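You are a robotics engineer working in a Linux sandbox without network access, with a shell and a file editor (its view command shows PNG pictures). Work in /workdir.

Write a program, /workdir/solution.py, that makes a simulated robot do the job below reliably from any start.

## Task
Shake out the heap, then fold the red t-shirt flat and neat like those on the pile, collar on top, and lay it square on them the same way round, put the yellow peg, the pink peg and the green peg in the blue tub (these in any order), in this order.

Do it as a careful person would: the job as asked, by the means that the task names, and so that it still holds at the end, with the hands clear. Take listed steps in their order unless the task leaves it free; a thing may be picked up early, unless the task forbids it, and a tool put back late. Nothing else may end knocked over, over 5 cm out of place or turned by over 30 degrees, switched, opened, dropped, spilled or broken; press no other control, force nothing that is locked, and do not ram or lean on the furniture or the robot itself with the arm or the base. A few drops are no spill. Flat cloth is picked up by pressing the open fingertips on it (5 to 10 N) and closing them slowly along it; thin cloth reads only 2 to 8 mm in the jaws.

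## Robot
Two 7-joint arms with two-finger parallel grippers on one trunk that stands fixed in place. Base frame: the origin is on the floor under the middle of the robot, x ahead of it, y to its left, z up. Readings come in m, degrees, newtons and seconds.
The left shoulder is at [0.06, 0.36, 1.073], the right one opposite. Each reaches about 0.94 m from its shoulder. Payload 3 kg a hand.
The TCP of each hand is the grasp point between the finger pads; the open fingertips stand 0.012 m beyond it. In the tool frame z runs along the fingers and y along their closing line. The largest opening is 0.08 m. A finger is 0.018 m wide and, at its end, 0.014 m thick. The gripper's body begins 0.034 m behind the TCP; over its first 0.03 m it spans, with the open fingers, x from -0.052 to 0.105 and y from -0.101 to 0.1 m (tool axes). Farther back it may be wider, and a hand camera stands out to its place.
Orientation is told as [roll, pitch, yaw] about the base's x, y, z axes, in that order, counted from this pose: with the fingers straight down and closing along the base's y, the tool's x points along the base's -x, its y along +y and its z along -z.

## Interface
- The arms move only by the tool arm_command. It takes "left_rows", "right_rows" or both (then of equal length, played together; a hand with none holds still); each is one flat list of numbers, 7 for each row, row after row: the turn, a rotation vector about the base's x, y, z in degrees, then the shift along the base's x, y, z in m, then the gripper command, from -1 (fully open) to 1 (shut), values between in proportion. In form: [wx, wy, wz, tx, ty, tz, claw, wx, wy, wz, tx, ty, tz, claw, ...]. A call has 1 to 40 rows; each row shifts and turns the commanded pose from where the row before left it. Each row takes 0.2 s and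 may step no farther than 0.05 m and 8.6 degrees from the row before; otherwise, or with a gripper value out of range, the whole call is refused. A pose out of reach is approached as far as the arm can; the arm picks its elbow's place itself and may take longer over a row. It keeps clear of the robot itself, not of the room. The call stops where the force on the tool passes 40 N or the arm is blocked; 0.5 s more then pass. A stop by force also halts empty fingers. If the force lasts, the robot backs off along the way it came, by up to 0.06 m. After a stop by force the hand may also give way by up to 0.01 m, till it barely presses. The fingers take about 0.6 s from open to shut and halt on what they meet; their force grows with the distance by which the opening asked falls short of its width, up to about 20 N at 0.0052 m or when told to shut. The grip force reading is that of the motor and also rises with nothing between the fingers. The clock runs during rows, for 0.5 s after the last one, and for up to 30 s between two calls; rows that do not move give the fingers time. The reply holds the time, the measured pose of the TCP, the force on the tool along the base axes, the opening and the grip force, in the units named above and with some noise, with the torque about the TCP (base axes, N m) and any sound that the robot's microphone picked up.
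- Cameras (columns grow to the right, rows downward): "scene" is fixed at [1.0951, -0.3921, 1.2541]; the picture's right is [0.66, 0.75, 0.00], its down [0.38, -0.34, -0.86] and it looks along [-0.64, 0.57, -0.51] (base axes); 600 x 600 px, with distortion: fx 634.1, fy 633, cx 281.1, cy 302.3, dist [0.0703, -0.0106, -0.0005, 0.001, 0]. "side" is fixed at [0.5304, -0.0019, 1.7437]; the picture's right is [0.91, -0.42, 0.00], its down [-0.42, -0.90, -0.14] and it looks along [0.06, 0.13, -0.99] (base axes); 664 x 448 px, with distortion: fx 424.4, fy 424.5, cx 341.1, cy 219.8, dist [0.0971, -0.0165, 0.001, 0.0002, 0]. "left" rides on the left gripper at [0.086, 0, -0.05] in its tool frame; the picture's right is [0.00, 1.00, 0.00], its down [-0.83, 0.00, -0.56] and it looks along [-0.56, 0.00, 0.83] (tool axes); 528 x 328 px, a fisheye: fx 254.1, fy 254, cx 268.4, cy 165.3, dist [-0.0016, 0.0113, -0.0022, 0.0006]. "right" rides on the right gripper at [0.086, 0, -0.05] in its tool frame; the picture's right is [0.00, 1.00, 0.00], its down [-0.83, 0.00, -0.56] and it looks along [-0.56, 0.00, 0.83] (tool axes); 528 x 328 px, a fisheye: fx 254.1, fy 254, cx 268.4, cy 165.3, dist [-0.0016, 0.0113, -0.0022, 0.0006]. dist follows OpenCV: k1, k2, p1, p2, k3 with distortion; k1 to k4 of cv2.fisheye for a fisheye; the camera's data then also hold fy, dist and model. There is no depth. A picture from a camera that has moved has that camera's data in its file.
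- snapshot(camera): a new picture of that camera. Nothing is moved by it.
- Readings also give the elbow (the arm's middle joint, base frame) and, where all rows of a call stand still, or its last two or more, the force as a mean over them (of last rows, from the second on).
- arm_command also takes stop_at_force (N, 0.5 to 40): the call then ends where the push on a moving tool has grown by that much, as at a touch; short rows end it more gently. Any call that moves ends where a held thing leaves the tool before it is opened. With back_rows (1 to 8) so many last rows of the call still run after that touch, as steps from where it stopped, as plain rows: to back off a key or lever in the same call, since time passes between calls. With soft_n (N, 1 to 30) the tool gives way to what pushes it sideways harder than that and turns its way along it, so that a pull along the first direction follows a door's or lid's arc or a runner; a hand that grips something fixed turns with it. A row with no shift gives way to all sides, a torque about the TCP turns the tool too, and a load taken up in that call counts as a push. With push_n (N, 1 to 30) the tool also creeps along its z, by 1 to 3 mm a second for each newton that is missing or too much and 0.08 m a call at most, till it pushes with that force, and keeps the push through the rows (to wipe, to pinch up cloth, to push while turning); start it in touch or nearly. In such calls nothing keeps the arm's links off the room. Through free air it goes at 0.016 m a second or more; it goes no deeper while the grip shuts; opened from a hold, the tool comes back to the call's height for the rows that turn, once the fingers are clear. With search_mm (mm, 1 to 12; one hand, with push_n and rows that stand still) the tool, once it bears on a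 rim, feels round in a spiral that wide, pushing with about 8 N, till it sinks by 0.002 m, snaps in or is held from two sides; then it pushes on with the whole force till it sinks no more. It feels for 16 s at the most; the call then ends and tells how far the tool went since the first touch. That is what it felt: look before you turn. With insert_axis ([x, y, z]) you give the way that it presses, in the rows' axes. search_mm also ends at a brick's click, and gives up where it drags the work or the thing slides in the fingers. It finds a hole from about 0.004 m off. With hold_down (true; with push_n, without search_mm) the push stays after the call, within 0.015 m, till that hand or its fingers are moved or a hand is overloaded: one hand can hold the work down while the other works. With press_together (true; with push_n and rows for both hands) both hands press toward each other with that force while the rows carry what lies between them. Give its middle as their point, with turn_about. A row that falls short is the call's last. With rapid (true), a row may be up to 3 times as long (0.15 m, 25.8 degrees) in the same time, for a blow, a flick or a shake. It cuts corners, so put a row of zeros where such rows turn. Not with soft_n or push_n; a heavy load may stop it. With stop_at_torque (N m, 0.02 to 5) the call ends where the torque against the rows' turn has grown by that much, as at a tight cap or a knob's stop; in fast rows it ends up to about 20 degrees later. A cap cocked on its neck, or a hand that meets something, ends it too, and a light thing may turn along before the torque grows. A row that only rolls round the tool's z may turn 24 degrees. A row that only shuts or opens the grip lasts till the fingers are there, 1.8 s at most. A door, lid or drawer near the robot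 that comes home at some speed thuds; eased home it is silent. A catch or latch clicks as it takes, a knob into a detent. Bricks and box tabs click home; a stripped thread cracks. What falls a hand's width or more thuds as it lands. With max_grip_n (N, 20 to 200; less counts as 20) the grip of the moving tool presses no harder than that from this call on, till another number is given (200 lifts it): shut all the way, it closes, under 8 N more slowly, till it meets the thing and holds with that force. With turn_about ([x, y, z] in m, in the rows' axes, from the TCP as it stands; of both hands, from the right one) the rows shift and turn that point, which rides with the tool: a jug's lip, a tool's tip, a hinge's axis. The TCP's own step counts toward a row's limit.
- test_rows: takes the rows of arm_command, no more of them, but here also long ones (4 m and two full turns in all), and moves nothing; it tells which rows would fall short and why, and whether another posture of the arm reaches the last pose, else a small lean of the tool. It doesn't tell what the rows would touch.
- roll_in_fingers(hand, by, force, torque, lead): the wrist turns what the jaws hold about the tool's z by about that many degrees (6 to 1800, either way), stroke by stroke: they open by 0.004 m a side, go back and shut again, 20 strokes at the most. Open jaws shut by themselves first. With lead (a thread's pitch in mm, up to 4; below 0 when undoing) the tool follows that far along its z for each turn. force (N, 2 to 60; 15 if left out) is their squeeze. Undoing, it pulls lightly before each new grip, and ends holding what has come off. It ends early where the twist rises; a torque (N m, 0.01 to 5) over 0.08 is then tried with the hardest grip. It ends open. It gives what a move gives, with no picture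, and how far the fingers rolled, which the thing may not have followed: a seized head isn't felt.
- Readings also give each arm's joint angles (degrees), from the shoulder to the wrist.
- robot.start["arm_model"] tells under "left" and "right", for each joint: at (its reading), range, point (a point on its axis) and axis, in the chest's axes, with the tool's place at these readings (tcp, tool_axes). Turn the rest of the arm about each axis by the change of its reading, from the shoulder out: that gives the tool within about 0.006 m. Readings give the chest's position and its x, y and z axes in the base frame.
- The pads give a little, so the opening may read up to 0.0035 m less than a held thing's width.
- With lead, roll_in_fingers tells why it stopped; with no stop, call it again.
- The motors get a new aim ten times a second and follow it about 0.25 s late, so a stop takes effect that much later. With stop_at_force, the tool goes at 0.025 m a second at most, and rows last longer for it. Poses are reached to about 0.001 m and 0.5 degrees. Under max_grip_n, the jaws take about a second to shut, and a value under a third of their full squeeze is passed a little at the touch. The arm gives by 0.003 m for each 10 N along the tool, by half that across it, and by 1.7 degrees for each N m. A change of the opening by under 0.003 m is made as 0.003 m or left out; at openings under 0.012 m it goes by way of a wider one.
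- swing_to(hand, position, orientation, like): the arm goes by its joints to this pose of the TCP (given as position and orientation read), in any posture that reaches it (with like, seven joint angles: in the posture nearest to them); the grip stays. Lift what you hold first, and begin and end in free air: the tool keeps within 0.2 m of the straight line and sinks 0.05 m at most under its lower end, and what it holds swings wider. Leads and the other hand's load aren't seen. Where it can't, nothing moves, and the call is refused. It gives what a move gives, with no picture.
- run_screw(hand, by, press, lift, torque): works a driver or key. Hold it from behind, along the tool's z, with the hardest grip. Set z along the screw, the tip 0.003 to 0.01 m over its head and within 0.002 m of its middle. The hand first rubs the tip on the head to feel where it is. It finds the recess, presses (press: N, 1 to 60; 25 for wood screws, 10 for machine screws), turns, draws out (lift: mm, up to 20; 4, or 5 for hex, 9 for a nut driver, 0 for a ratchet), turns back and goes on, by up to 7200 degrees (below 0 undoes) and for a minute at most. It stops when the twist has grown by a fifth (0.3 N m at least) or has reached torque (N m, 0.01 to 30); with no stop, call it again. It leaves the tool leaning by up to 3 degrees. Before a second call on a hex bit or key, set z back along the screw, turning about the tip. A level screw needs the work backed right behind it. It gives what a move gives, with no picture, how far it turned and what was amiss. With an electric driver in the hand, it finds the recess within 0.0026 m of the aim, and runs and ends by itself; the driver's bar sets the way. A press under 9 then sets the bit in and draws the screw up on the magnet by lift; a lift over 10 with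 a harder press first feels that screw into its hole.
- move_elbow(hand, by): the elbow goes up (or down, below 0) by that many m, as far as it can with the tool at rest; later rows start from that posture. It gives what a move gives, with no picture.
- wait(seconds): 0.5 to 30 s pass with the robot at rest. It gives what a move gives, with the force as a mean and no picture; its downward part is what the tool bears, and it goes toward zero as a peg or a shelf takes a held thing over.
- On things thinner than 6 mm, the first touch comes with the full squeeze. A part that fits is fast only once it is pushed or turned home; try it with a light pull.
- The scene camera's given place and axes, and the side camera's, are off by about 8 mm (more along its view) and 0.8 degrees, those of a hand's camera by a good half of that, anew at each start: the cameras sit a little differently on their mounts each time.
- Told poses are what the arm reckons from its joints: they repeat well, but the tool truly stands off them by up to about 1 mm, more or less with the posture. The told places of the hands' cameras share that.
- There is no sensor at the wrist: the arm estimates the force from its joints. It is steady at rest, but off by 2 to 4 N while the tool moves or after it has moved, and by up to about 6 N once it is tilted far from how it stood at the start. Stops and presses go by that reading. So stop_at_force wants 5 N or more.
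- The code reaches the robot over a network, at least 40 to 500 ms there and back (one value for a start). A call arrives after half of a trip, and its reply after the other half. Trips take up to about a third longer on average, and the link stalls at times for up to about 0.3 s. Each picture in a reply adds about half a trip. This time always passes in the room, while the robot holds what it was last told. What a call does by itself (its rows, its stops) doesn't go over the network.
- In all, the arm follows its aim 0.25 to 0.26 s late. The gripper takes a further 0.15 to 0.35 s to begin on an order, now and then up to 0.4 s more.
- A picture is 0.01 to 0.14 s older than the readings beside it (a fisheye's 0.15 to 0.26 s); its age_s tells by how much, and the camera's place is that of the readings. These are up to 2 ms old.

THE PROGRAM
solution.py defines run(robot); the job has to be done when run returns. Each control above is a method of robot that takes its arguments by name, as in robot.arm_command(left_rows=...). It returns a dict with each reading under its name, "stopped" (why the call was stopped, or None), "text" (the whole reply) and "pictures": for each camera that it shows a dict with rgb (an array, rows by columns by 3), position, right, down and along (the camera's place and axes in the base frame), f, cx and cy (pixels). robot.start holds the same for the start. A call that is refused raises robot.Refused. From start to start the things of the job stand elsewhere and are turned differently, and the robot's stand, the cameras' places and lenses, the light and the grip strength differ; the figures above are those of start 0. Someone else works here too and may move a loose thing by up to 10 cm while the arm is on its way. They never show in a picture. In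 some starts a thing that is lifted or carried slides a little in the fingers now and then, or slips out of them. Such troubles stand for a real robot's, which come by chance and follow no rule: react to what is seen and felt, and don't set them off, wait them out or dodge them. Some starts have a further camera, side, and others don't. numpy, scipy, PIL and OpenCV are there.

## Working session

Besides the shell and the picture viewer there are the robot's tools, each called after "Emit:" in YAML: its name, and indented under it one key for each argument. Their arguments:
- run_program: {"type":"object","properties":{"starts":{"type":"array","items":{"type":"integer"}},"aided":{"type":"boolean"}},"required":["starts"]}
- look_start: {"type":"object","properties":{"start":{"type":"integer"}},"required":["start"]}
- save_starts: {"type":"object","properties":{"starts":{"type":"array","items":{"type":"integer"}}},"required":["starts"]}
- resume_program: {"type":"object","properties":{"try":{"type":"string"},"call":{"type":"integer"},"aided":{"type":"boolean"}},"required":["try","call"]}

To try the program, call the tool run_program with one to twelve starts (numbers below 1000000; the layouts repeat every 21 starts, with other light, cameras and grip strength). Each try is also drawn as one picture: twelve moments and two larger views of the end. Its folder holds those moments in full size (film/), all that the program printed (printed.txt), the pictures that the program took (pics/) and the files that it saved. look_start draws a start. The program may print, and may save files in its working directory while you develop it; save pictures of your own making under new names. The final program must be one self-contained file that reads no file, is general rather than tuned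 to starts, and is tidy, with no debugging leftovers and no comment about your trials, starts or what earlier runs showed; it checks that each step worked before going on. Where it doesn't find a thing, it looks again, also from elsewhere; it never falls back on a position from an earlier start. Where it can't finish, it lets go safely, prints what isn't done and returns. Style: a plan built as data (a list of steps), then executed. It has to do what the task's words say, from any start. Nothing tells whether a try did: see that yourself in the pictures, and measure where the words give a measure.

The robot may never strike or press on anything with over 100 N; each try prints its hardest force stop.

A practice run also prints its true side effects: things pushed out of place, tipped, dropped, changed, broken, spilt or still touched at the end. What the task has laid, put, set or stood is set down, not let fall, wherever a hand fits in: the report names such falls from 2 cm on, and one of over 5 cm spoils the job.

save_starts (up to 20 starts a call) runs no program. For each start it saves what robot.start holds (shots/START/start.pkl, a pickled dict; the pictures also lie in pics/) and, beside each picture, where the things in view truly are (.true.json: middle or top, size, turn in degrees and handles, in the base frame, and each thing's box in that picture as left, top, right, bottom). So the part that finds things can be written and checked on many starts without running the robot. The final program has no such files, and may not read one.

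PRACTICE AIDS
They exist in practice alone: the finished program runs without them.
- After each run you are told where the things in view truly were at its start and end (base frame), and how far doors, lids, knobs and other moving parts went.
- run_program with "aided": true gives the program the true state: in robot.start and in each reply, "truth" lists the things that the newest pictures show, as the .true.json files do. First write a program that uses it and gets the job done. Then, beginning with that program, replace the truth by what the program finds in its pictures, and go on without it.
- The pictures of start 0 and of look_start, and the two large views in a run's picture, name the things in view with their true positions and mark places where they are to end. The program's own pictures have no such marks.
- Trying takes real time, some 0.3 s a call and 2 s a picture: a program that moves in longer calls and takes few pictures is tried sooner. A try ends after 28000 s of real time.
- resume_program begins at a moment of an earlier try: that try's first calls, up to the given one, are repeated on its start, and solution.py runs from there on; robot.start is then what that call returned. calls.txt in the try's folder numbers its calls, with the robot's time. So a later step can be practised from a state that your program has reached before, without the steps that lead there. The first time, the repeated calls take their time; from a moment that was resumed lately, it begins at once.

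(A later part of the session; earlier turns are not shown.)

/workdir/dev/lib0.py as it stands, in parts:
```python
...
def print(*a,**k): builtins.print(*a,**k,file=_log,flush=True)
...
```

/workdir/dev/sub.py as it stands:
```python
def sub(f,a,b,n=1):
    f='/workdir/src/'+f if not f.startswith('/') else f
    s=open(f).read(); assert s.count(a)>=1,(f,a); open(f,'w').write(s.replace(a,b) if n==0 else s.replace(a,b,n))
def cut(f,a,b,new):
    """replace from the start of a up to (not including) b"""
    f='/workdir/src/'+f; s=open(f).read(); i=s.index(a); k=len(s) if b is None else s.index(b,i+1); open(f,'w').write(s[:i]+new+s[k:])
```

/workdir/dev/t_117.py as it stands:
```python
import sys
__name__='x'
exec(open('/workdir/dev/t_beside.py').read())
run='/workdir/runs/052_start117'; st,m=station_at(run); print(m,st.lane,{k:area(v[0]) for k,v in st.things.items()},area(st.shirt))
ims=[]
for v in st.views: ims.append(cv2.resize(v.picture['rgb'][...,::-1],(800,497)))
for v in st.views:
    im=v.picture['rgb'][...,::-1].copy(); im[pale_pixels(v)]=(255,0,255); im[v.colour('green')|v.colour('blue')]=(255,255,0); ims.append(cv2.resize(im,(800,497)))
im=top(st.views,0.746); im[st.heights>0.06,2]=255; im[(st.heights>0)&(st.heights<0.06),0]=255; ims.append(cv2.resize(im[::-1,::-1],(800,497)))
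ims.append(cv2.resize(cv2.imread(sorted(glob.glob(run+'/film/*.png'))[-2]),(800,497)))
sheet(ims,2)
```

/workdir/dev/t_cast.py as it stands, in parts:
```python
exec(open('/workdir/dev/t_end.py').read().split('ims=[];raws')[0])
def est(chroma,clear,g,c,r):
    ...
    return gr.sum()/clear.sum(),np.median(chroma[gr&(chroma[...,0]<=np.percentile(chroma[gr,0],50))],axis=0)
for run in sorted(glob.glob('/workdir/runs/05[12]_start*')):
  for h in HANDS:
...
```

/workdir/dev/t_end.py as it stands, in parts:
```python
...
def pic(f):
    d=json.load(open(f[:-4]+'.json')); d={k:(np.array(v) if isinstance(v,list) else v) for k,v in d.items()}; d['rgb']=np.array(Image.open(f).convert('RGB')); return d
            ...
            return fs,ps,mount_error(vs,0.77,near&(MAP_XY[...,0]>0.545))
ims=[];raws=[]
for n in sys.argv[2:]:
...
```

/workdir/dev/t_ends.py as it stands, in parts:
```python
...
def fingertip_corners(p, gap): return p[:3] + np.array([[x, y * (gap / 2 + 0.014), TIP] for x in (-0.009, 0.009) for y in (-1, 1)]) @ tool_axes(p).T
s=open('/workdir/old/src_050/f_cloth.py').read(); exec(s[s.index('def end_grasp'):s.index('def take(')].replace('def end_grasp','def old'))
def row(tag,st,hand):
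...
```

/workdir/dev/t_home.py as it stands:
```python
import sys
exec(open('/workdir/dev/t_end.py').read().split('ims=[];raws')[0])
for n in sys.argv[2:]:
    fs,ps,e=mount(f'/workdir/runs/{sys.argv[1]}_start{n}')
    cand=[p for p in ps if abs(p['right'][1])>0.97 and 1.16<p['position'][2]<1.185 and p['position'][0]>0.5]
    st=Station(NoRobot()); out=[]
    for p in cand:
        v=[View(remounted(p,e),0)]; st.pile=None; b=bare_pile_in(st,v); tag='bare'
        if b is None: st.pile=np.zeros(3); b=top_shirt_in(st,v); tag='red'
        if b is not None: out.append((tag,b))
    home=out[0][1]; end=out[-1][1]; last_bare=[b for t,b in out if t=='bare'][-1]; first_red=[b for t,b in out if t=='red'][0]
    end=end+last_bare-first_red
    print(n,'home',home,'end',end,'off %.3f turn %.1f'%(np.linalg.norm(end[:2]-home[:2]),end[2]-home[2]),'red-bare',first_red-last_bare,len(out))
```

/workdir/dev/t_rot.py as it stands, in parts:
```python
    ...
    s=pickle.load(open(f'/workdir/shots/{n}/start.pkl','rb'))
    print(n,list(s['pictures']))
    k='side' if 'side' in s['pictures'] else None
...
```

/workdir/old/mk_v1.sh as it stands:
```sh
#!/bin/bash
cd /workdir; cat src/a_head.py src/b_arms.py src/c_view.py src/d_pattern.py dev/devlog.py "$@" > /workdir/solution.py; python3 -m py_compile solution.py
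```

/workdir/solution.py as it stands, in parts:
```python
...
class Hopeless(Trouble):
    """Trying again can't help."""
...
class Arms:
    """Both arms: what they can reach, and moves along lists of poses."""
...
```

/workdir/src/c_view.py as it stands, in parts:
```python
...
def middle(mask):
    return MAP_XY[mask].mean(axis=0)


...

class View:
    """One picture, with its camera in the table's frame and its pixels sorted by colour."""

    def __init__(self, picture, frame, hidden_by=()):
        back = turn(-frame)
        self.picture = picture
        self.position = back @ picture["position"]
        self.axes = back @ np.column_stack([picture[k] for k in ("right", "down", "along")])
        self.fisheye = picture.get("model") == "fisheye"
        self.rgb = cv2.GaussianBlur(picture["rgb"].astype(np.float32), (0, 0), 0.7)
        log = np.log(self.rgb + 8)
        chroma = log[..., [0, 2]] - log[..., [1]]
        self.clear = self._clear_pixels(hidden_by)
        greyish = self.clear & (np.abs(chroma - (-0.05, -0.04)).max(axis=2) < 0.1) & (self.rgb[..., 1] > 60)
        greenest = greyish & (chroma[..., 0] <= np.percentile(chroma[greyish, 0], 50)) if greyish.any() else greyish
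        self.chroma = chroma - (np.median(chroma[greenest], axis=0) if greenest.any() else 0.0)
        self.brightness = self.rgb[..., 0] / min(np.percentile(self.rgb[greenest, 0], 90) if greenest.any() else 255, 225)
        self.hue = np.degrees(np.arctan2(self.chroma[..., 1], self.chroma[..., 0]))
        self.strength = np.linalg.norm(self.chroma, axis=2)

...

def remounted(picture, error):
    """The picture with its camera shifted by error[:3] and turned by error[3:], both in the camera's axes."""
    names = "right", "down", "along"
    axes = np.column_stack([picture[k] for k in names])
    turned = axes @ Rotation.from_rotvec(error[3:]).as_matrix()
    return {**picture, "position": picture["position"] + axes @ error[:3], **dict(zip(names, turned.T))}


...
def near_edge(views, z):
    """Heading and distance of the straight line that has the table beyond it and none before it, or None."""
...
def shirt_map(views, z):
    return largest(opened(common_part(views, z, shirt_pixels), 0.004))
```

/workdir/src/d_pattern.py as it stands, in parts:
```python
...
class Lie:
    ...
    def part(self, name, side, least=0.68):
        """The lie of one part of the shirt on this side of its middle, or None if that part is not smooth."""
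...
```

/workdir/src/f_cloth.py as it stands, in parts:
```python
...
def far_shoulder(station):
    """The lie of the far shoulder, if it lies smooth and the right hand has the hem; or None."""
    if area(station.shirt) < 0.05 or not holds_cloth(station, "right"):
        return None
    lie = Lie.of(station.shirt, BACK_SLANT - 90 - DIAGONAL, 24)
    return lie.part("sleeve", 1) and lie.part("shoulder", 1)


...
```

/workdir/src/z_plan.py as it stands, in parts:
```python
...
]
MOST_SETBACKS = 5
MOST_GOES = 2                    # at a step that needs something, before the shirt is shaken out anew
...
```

View /workdir/dev/m.jpg

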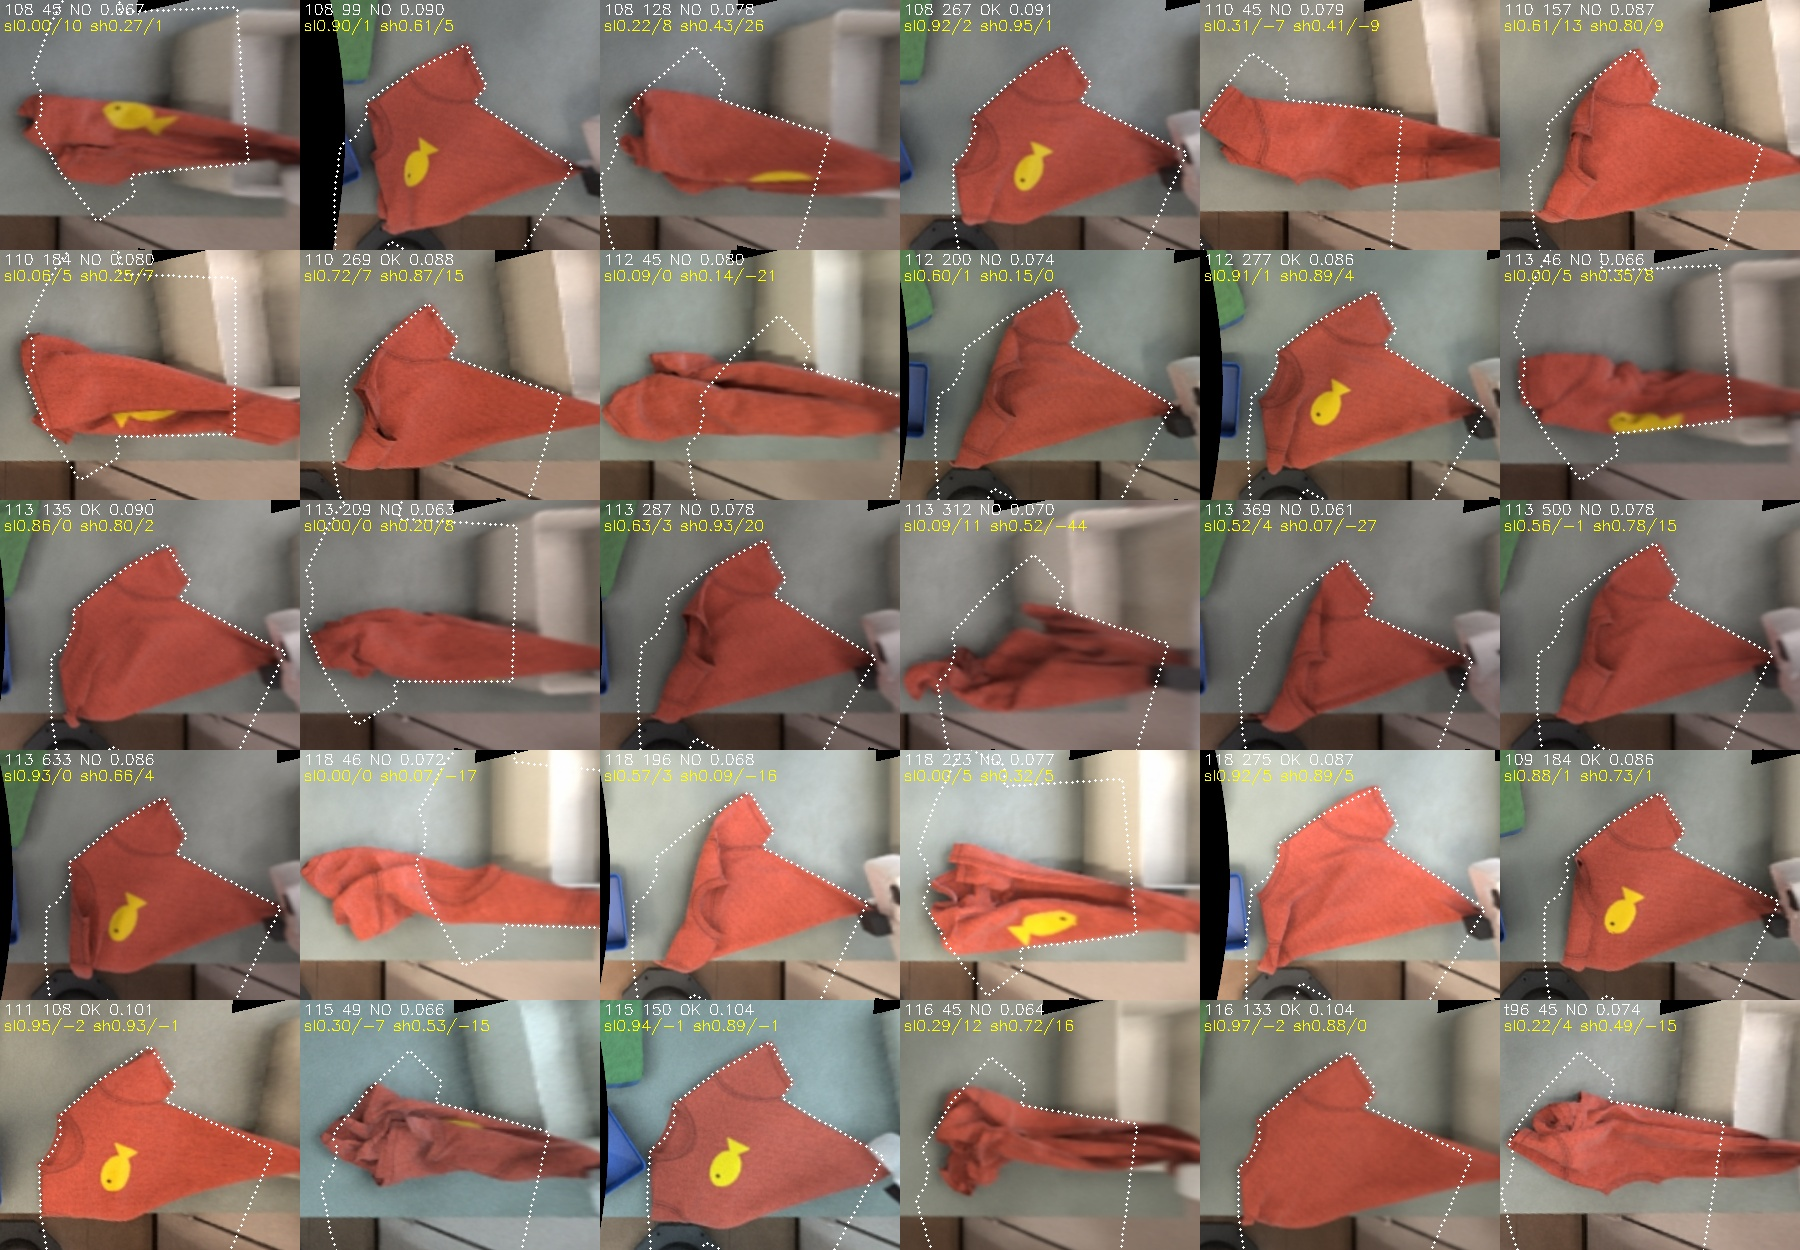

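```bash
cd /workdir; python3 - <<'E'
exec(open('dev/sub.py').read())
sub('c_view.py','''        greyish = self.clear & (np.abs(chroma - (-0.05, -0.04)).max(axis=2) < 0.1) & (self.rgb[..., 1] > 60)
''','''        tint = np.where(self.clear & (self.rgb[..., 1] > 60), np.abs(chroma - (-0.05, -0.04)).max(axis=2), 1.0)
        greyish = tint < np.clip(np.percentile(tint, 15), 0.1, 0.27)     # wider where the camera has a strong cast
''')
sub('f_cloth.py','''    return lie.part("sleeve", 1) and lie.part("shoulder", 1)
''','''    return lie.part("sleeve", 1) and (lie.part("shoulder", 1) or lie.part("sleeve", 1, least=0.85))
''')
sub('z_plan.py','MOST_SETBACKS = 5','MOST_SETBACKS = 10')
E
cat > dev/t_reg.py <<'E'
exec(open('/workdir/dev/t_end.py').read().split('ims=[];raws')[0])
s=open('/workdir/old/src_052/c_view.py').read(); exec(s[s.index('class View'):s.index('def remounted')].replace('class View','class Old'))
n=0
for run in sorted(glob.glob('/workdir/runs/05[12]_start*')):
    fs=sorted(glob.glob(run+'/pics/*_[lr]*.png'))[2:]; fs=fs if run[-3:] in('111','115') else fs[:2]+fs[2::max(1,len(fs)//12)]; d=[]
    for f in fs:
        p=pic(f); d.append(np.abs(View(p,0).chroma[0,0]-Old(p,0).chroma[0,0]).max()); n+=1
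    if max(d)>0: print(run[-3:],'changed',sum(x>0 for x in d),'of',len(d),'most %.3f'%max(d),os.path.basename(fs[np.argmax(d)]))
print(n,'pictures')
E
cat >> dev/t_117.py <<'E'
fs=sorted(glob.glob(run+'/pics/*_[lr]*.png'))[2:4]; vs=[View(pic(f),0) for f in fs]; print(near_edge(vs,0.74),middle(shirt_map(vs,0.76)))
E
(timeout 60 python3 dev/t_reg.py > /tmp/a.txt 2>&1 & python3 dev/t_117.py; wait); cat /tmp/a.txt
```

```text
{'left': array([ 0.003, -0.001, -0.   , -0.001,  0.001, -0.007]), 'right': array([ 0.002,  0.002, -0.002, -0.001,  0.004, -0.001])} [-0.342  0.124] {'basket': np.float64(0.150448), 'low things': np.float64(0.053543999999999994)} 0.028352
(np.float64(-0.25), np.float64(0.5080000000000002)) [ 0.764 -0.109]
100 changed 1 of 2 most 0.001 002_left.png
107 changed 3 of 14 most 0.002 236_right.png
111 changed 5 of 51 most 0.003 020_left.png
114 changed 1 of 2 most 0.001 002_left.png
115 changed 13 of 53 most 0.012 253_left.png
117 changed 7 of 14 most 0.247 107_right.png
406 pictures
```

View /workdir/dev/m.jpg

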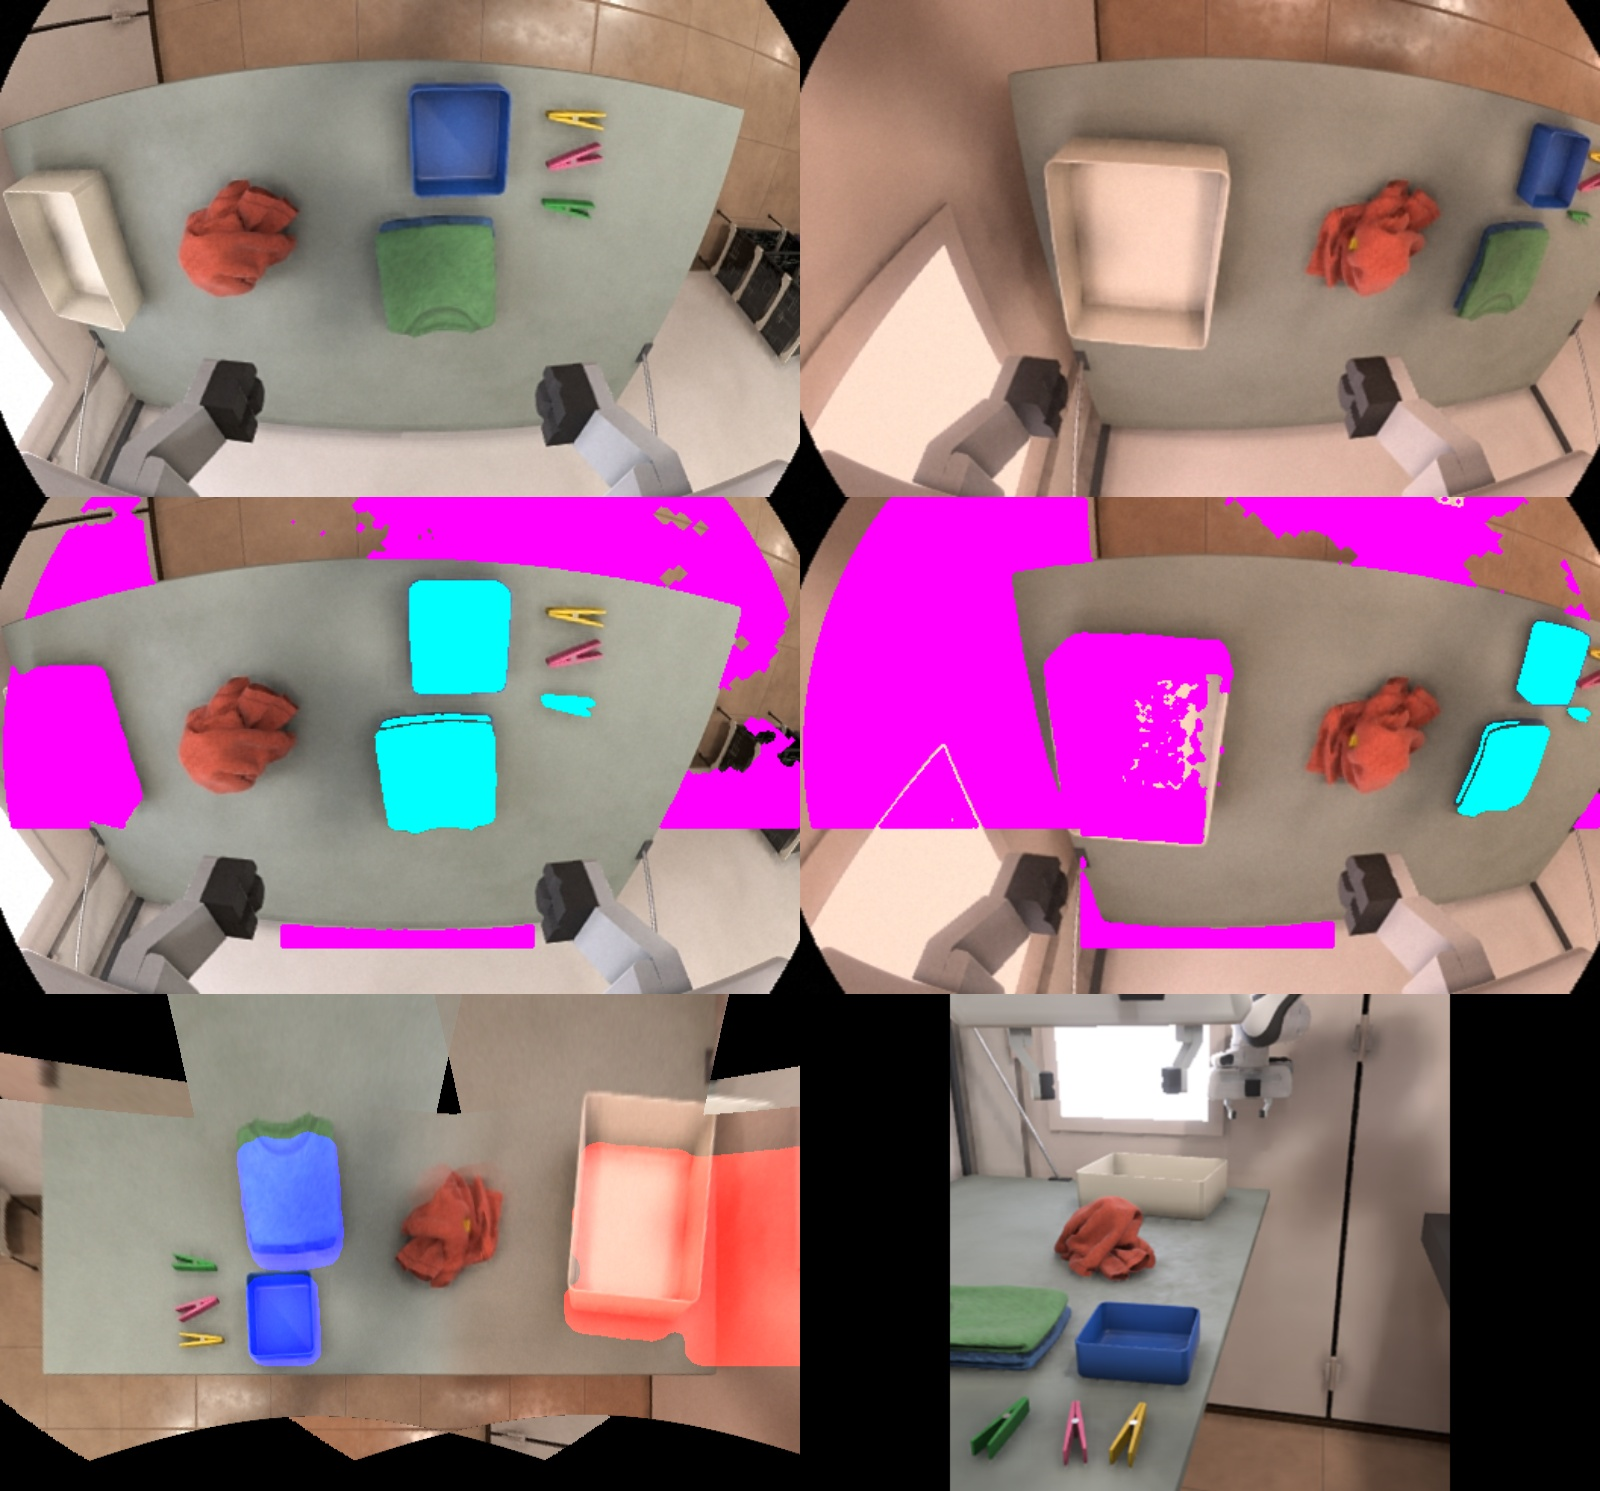

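```bash
cd /workdir; ls; cat mk.sh; wc -l solution.py src/*.py; diff -r old/src_052 src | head -120
```

```text
__pycache__
dev
log.txt
mk.sh
old
pics
runs
shots
solution.py
src
start0
#!/bin/bash
# mk.sh [extra dev files]  -> dev build;  mk.sh final -> tidy build
cd /workdir
if [ "$1" = final ]; then cat src/*.py | grep -v '#dev$' > solution.py; else cat src/*.py dev/devlog.py "$@" > solution.py; fi
python3 -m py_compile solution.py
  1787 solution.py
    83 src/a_head.py
   178 src/b_arms.py
   253 src/c_view.py
    96 src/d_pattern.py
   190 src/e_station.py
   533 src/f_cloth.py
   268 src/g_pile.py
   161 src/h_pegs.py
    63 src/z_plan.py
  3612 total
diff -r old/src_052/c_view.py src/c_view.py
108c108,109
<         greyish = self.clear & (np.abs(chroma - (-0.05, -0.04)).max(axis=2) < 0.1) & (self.rgb[..., 1] > 60)
---
>         tint = np.where(self.clear & (self.rgb[..., 1] > 60), np.abs(chroma - (-0.05, -0.04)).max(axis=2), 1.0)
>         greyish = tint < np.clip(np.percentile(tint, 15), 0.1, 0.27)     # wider where the camera has a strong cast
diff -r old/src_052/f_cloth.py src/f_cloth.py
338c338
<     return lie.part("sleeve", 1) and lie.part("shoulder", 1)
---
>     return lie.part("sleeve", 1) and (lie.part("shoulder", 1) or lie.part("sleeve", 1, least=0.85))
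diff -r old/src_052/z_plan.py src/z_plan.py
21c21
< MOST_SETBACKS = 5
---
> MOST_SETBACKS = 10
```

```bash
cd /workdir; ./mk.sh final; cp solution.py old/solution_053.py; nproc; ls runs | tail -30; for d in runs/*05[12]*; do echo $d $(tail -1 $d/calls.txt | cut -c1-80) $(ls --time-style=+%H:%M -lt $d/pics | sed -n '2p;$p' | awk '{print $6}'); done; sed -n 1,70p src/z_plan.py; grep -n "_send" -A22 src/b_arms.py | sed -n 1,50p
```

```text
2
049_start67
049_start68
049_start71
049_start72
049_start78
050_start72
051_start100
051_start101
051_start102
051_start103
051_start104
051_start105
051_start106
051_start95
051_start96
051_start97
051_start98
051_start99
052_start107
052_start108
052_start109
052_start110
052_start111
052_start112
052_start113
052_start114
052_start115
052_start116
052_start117
052_start118
runs/051_start100 3 3.1 s snapshot 00:00 00:00
runs/051_start101 233 567.9 s snapshot 00:00 00:00
runs/051_start102 248 546.8 s snapshot 00:00 00:00
runs/051_start103 222 476.0 s snapshot 00:00 00:00
runs/051_start104 250 566.7 s snapshot 00:00 00:00
runs/051_start105 334 879.6 s snapshot 00:00 00:00
runs/051_start106 361 863.4 s snapshot 00:00 00:00
runs/051_start95 210 537.8 s snapshot 00:00 00:00
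runs/051_start96 356 831.9 s snapshot 00:00 00:00
runs/051_start97 225 492.5 s snapshot 00:00 00:00
runs/051_start98 351 655.5 s snapshot 00:00 00:00
runs/051_start99 253 575.2 s snapshot 00:00 00:00
runs/052_start107 275 595.4 s snapshot 00:00 00:00
runs/052_start108 355 838.3 s snapshot 00:00 00:00
runs/052_start109 286 657.3 s snapshot 00:00 00:00
runs/052_start110 373 863.6 s snapshot 00:00 00:00
runs/052_start111 223 528.8 s snapshot 00:00 00:00
runs/052_start112 383 921.1 s snapshot 00:00 00:00
runs/052_start113 583 1370.3 s snapshot 00:00 00:00
runs/052_start114 3 2.9 s snapshot 00:00 00:00
runs/052_start115 256 643.8 s snapshot 00:00 00:00
runs/052_start116 260 615.6 s snapshot 00:00 00:00
runs/052_start117 103 112.8 s snapshot 00:00 00:00
runs/052_start118 382 913.9 s snapshot 00:00 00:00


# ---------------------------------------------------------------------- plan

# needs tells from the last look whether the shirt is as the step wants it; that checks the step before.
Step = collections.namedtuple("Step", "name act needs", defaults=[None])

PLAN = [
    Step("find the table and the heap", survey),
    Step("shake out the heap", shake_out),
    Step("lay a shoulder of the shirt bare", bare_shoulder, needs=open_hem),
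    Step("spread the shirt out", spread, needs=far_shoulder),
    Step("smooth it with its chest up", face_up, needs=near_side),
    Step("fold its sides under", fold_sides, needs=fold_line),
    Step("fold it in half", fold_in_half, needs=strip_shape),
    Step("bring the pile within reach", fetch_pile, needs=packet_on_table),
    Step("lay the shirt on the pile", stack, needs=is_packet),
    Step("slide the pile back to its place", return_pile),
    *(Step(f"put the {colour} peg in the tub", functools.partial(put_peg, colour=colour)) for colour in PEGS),
]
MOST_SETBACKS = 10
MOST_GOES = 2                    # at a step that needs something, before the shirt is shaken out anew


def step_to_resume(station, index, goes):
    """After a setback: let go, look, and find the latest step up to this one that can be begun."""
    if station.lane is not None:
        free_hands(station)
    if PLAN[index].needs:
        station.look()
    while PLAN[index].needs and (goes[index] >= MOST_GOES or not PLAN[index].needs(station)):
        index -= 1
    return index


def run(robot):
    robot = Spy(robot)  #dev
    station, goes = Station(robot), collections.Counter()
    index, setbacks, troubled = 0, 0, False
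    while index < len(PLAN) and setbacks <= MOST_SETBACKS:
        try:
            if troubled:
                index, troubled = step_to_resume(station, index, goes), False
            step = PLAN[index]
            note('STEP', step.name, robot.t)  #dev
            if step.needs is None:
                goes.clear()
            elif not step.needs(station):
                raise Trouble("the shirt does not lie as this step needs")
            goes[index] += 1
            step.act(station)
            index += 1
        except (Trouble, robot.Refused) as trouble:
            print(f"Setback at '{PLAN[index].name}': {trouble}")
            note('SETBACK', PLAN[index].name, trouble)  #dev
            if isinstance(trouble, Hopeless):
                break
            setbacks, troubled = setbacks + 1, True
    with contextlib.suppress(Trouble, robot.Refused):
        if station.lane is not None:
            free_hands(station)
    print("Not done: " + "; ".join(step.name for step in PLAN[index:]) if index < len(PLAN) else "Done.")
    shot(station, 'end')  #dev
102:    def _send(self, rows, **options):
103-        self.last = self.robot.arm_command(
104-            **{h + "_rows": [float(x) for x in np.ravel(r)] for h, r in rows.items()}, **options)
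105-        return self.last["stopped"]
106-
107-    def move(self, ways, speed=0.22, gaps=None, rest=0, **options):
108-        """Move the hands together through their lists of poses (speed in m/s).
109-
110-        gaps gives the openings to take on the way. Returns whether a touch that was
111-        asked for ended the move; any other stop, or falling short, is a Trouble.
112-        """
113-        ways = {h: [self.pose(h), *np.atleast_2d(w)] for h, w in ways.items()}
114-        legs = len(next(iter(ways.values()))) - 1
115-        speeds = np.broadcast_to(speed, legs)
116-        most_turn = 24.0 if options.get("rapid") else 8.0
117-        paths = {h: [w[0]] for h, w in ways.items()}
118-        for i in range(legs):
119-            steps = [w[i + 1] - w[i] for w in ways.values()]
120-            count = max(1, *(int(np.ceil(max(np.linalg.norm(s[:3]) / (speeds[i] * 0.2),
121-                                             (abs(s[3]) + np.hypot(s[4], s[5])) / most_turn) - 1e-6))
122-                             for s in steps))
123-            for h, w in ways.items():
124-                paths[h] += [w[i] + (w[i + 1] - w[i]) * (k + 1) / count for k in range(count)]
--
133:            stopped = self._send({h: r[first:first + 40] for h, r in rows.items()}, **options)
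134-            if stopped and "as much as was asked" in stopped:
135-                return True
136-            if stopped:
137-                raise Trouble(stopped)
138-        for h, w in ways.items():
139-            if "push_n" not in options and np.linalg.norm(self.pose(h)[:3] - w[-1][:3]) > 0.02:
140-                raise Trouble(f"the {h} hand fell short of {w[-1].round(3)} at {self.pose(h).round(3)}")
141-        if not options:
142-            self.raise_elbows(ways)
143-        return False
144-
145-    def raise_elbows(self, hands):
146-        """Bring back an elbow that has swung out, once the arms have room."""
147-        poses = {h: self.pose(h) for h in HANDS}
148-        for h in hands:
149-            off = self.limb(h, poses[h])[0] - turn(-self.frame) @ self.last[h + "_elbow"]
150-            if np.linalg.norm(off) > 0.09 and off[2] > 0.015 and self.room_between(poses) > 0.06:
151-                note('ELBOW', h, off, self.last[h + '_joint angles'])  #dev
152-                self.last = self.robot.move_elbow(hand=h, by=float(off[2]))
153-
154-    def feel(self, hand, p, speed=0.012):
155-        """Go gently towards a pose till something is touched; returns how much of the way is left."""
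--
173:        return self._send(rows, **options)
174-
```

Emit:
run_program:
  starts: [114]

```text
start 114: the program ran to its end; ended at 3 s after 3 calls; force stops 0; side effects: none; picture: runs/053_start114/film.png
truly, at the start (base frame, m): small red t-shirt middle [0.536, -0.549, 0.772], its own corners (two of the hem, then the upper outer ends) [[0.595, -0.601, 0.741], [0.538, -0.557, 0.741], [0.57, -0.445, 0.741], [0.52, -0.642, 0.741]], the middle of its top edge [0.492, -0.474, 0.745], 20% lying open; yellow peg middle [0.719, -0.091, 0.749], turned -122.0 degrees; peg tub top [0.666, -0.24, 0.744], turned -145.0 degrees; pink peg middle [0.784, -0.109, 0.749], turned -138.0 degrees; green peg middle [0.786, -0.166, 0.749], turned -136.0 degrees; blue tub middle [0.666, -0.24, 0.765], turned -145.0 degrees; folded green t-shirt middle [0.861, -0.396, 0.771], turned -128.0 degrees
truly, at the end (base frame, m): small red t-shirt middle [0.536, -0.549, 0.772], its own corners (two of the hem, then the upper outer ends) [[0.595, -0.601, 0.741], [0.538, -0.557, 0.741], [0.57, -0.445, 0.741], [0.52, -0.642, 0.741]], the middle of its top edge [0.492, -0.474, 0.745], 20% lying open; yellow peg middle [0.719, -0.091, 0.749], turned -122.0 degrees; peg tub top [0.666, -0.24, 0.744], turned -145.0 degrees; pink peg middle [0.784, -0.109, 0.749], turned -138.0 degrees; green peg middle [0.786, -0.166, 0.749], turned -136.0 degrees
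Setback at 'find the table and the heap': the table stands too far from the left arm to fold with both hands
Not done: find the table and the heap; shake out the heap; lay a shoulder of the shirt bare; spread the shirt out; smooth it with its chest up; fold its sides under; fold it in half; bring the pile within reach; lay the shirt on the pile; slide the pile back to its place; put the yellow peg in the tub; put the pink peg in the tub; put the green peg in the tub
```

```bash
cd /workdir; cat > dev/cap.py <<'EOF'


import time as _time
_T0, _W0 = _time.monotonic(), _time.time()
_DEADLINE = %d
_plain_send = Arms._send
_over = []


def _capped(self, rows, **options):
    late = (_time.monotonic() - _T0 > 40 * 60 or (_W0 < _DEADLINE and _time.time() > _DEADLINE)
            or self.last["time_s"] > 480)
    if late:
        if not _over:
            print("CUT OFF by the practice time cap at", self.last["time_s"], "real", round(_time.monotonic() - _T0))
        _over.append(1)
        raise Hopeless("practice time cap")
    return _plain_send(self, rows, **options)


Arms._send = _capped
EOF
D=$(date -d '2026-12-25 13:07:00 UTC' +%s); sed -i "s/%d/$D/" dev/cap.py
cat old/solution_053.py dev/cap.py > solution.py; python3 -m py_compile solution.py; python3 -c "import solution; print(solution._DEADLINE, solution.Hopeless.__mro__)"; grep -n "class Station" solution.py; grep -n "except" solution.py; timeout 100 python3 dev/t_end.py 052 107 108 109 110 111 112 115 116 118
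```

```text
1798204020 (<class 'solution.Hopeless'>, <class 'solution.Trouble'>, <class 'Exception'>, <class 'BaseException'>, <class 'object'>)
619:class Station:
1724:        except Trouble as trouble:
1780:        except (Trouble, robot.Refused) as trouble:
107 265_left.png cam [0.661 0.233 1.172] middle [0.864 0.224] ang -22.0 size [0.222 0.196] fill 0.88 out 0.012
108 353_left.png cam [0.677 0.287 1.172] middle [0.882 0.279] ang -22.0 size [0.218 0.198] fill 0.89 out 0.012
109 280_left.png cam [0.665 0.275 1.171] middle [0.863 0.278] ang -6.7 size [0.234 0.188] fill 0.87 out 0.008
110 372_left.png cam [0.686 0.371 1.171] middle [0.892 0.361] ang -16.9 size [0.221 0.179] fill 0.88 out 0.007
111 210_left.png cam [0.666 0.274 1.171] middle [0.872 0.273] ang 0.0 size [0.232 0.202] fill 0.87 out 0.010
112 380_left.png cam [0.671 0.344 1.173] middle [0.879 0.345] ang 1.1 size [0.212 0.187] fill 0.93 out 0.005
115 248_left.png cam [0.666 0.343 1.171] middle [0.872 0.338] ang -3.0 size [0.224 0.189] fill 0.87 out 0.010
116 250_left.png cam [0.639 0.215 1.173] middle [0.847 0.2  ] ang -19.2 size [0.223 0.2  ] fill 0.88 out 0.011
118 380_left.png cam [0.678 0.389 1.172] middle [0.881 0.384] ang -11.3 size [0.218 0.191] fill 0.87 out 0.010
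```

View /workdir/dev/m.jpg

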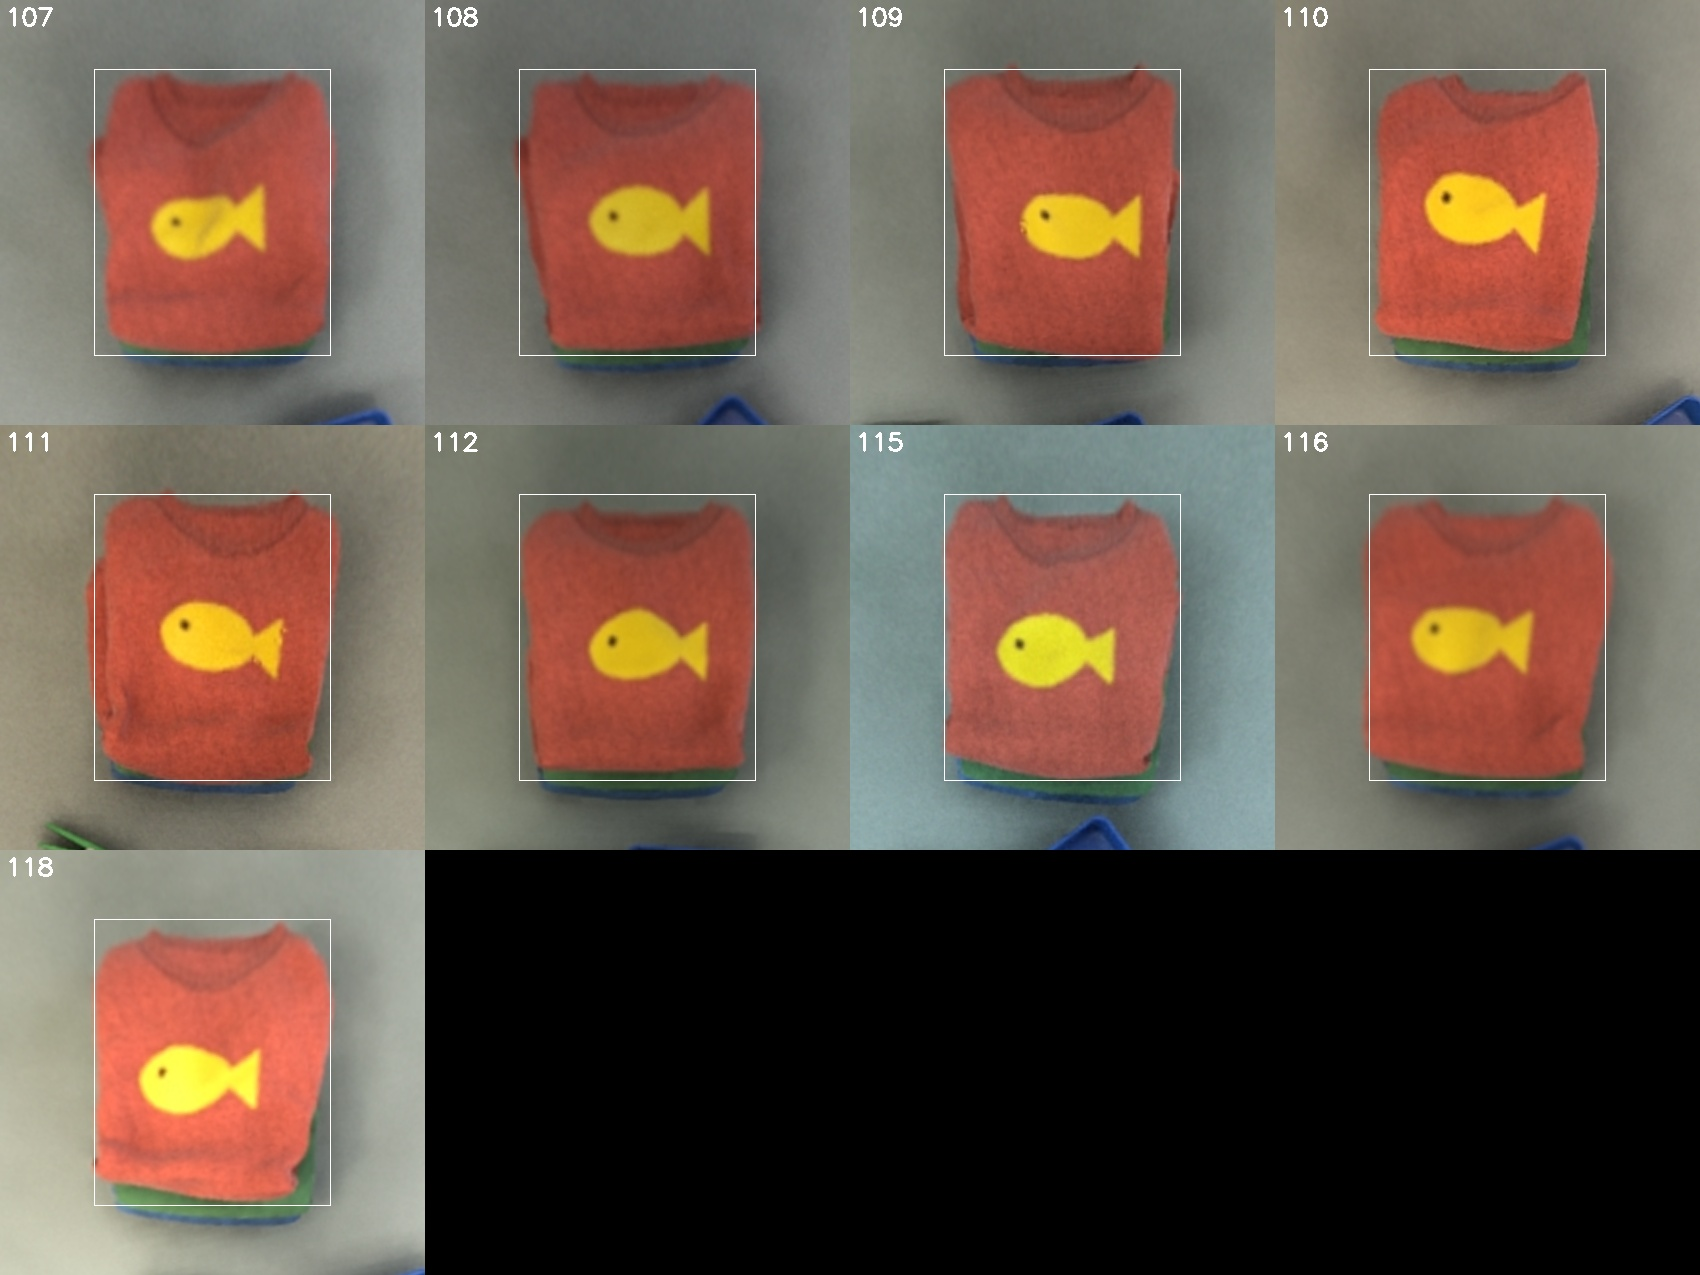

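```bash
cd /workdir; timeout 60 python3 dev/t_home.py 052 107 108 109 110 111 112 115 116 118; sed -n 1715,1730p solution.py
```

```text
107 home [  0.87    0.24  -19.231] end [  0.866   0.23  -22.39 ] off 0.011 turn -3.2 red-bare [-0.002 -0.006  0.379] 4
108 home [ 0.889  0.272 -4.399] end [  0.879   0.284 -17.714] off 0.016 turn -13.3 red-bare [ 0.003 -0.005 -4.26 ] 4
109 home [ 0.871  0.267 10.008] end [ 0.865  0.278 -5.926] off 0.013 turn -15.9 red-bare [-0.002 -0.    -0.784] 5
110 home [ 0.89   0.379 -3.576] end [  0.886   0.365 -17.121] off 0.014 turn -13.5 red-bare [ 0.006 -0.005  0.263] 4
111 home [0.877 0.268 1.364] end [ 0.873  0.276 -2.158] off 0.009 turn -3.5 red-bare [-0.001 -0.003  2.158] 5
112 home [ 0.875  0.338 23.199] end [0.874 0.347 0.825] off 0.009 turn -22.4 red-bare [ 0.005 -0.002  0.298] 6
115 home [0.881 0.335 3.013] end [ 0.865  0.337 -7.346] off 0.016 turn -10.4 red-bare [0.007 0.001 4.372] 5
116 home [ 0.848  0.21  -4.514] end [  0.848   0.21  -23.217] off 0.000 turn -18.7 red-bare [-0.001 -0.01   3.968] 5
118 home [0.895 0.38  7.352] end [  0.874   0.387 -13.097] off 0.022 turn -20.4 red-bare [ 0.007 -0.002  1.787] 4
        if shows_in_tub(station, tub, colour) and (peg is None or np.linalg.norm(middle(peg) - tub[0]) < 0.05):
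            return
        if peg is None:
            peg = look_for(station, hand, lambda views: peg_in(station, views, colour), colour + " peg", tub[0] + (0.0, 0.15))
        if np.linalg.norm(middle(peg) - tub[0]) < 0.045:
            return
        try:
            grasp, off_middle = pick_peg(station, hand, colour, peg)
            lower_peg(station, hand, grasp, peg_release(station, hand, grasp, off_middle, tub, PEGS[colour]))
        except Trouble as trouble:
            print(f"The {colour} peg needs another go: {trouble}")
            arms.jaws({hand: min(arms.opening(hand) + 0.012, FULL_GAP)})
        arms.move({hand: at_height(arms.pose(hand), station.top + 0.12)})
        arms.gap[hand] = FULL_GAP
    raise Trouble(f"the {colour} peg is not in the tub")
```

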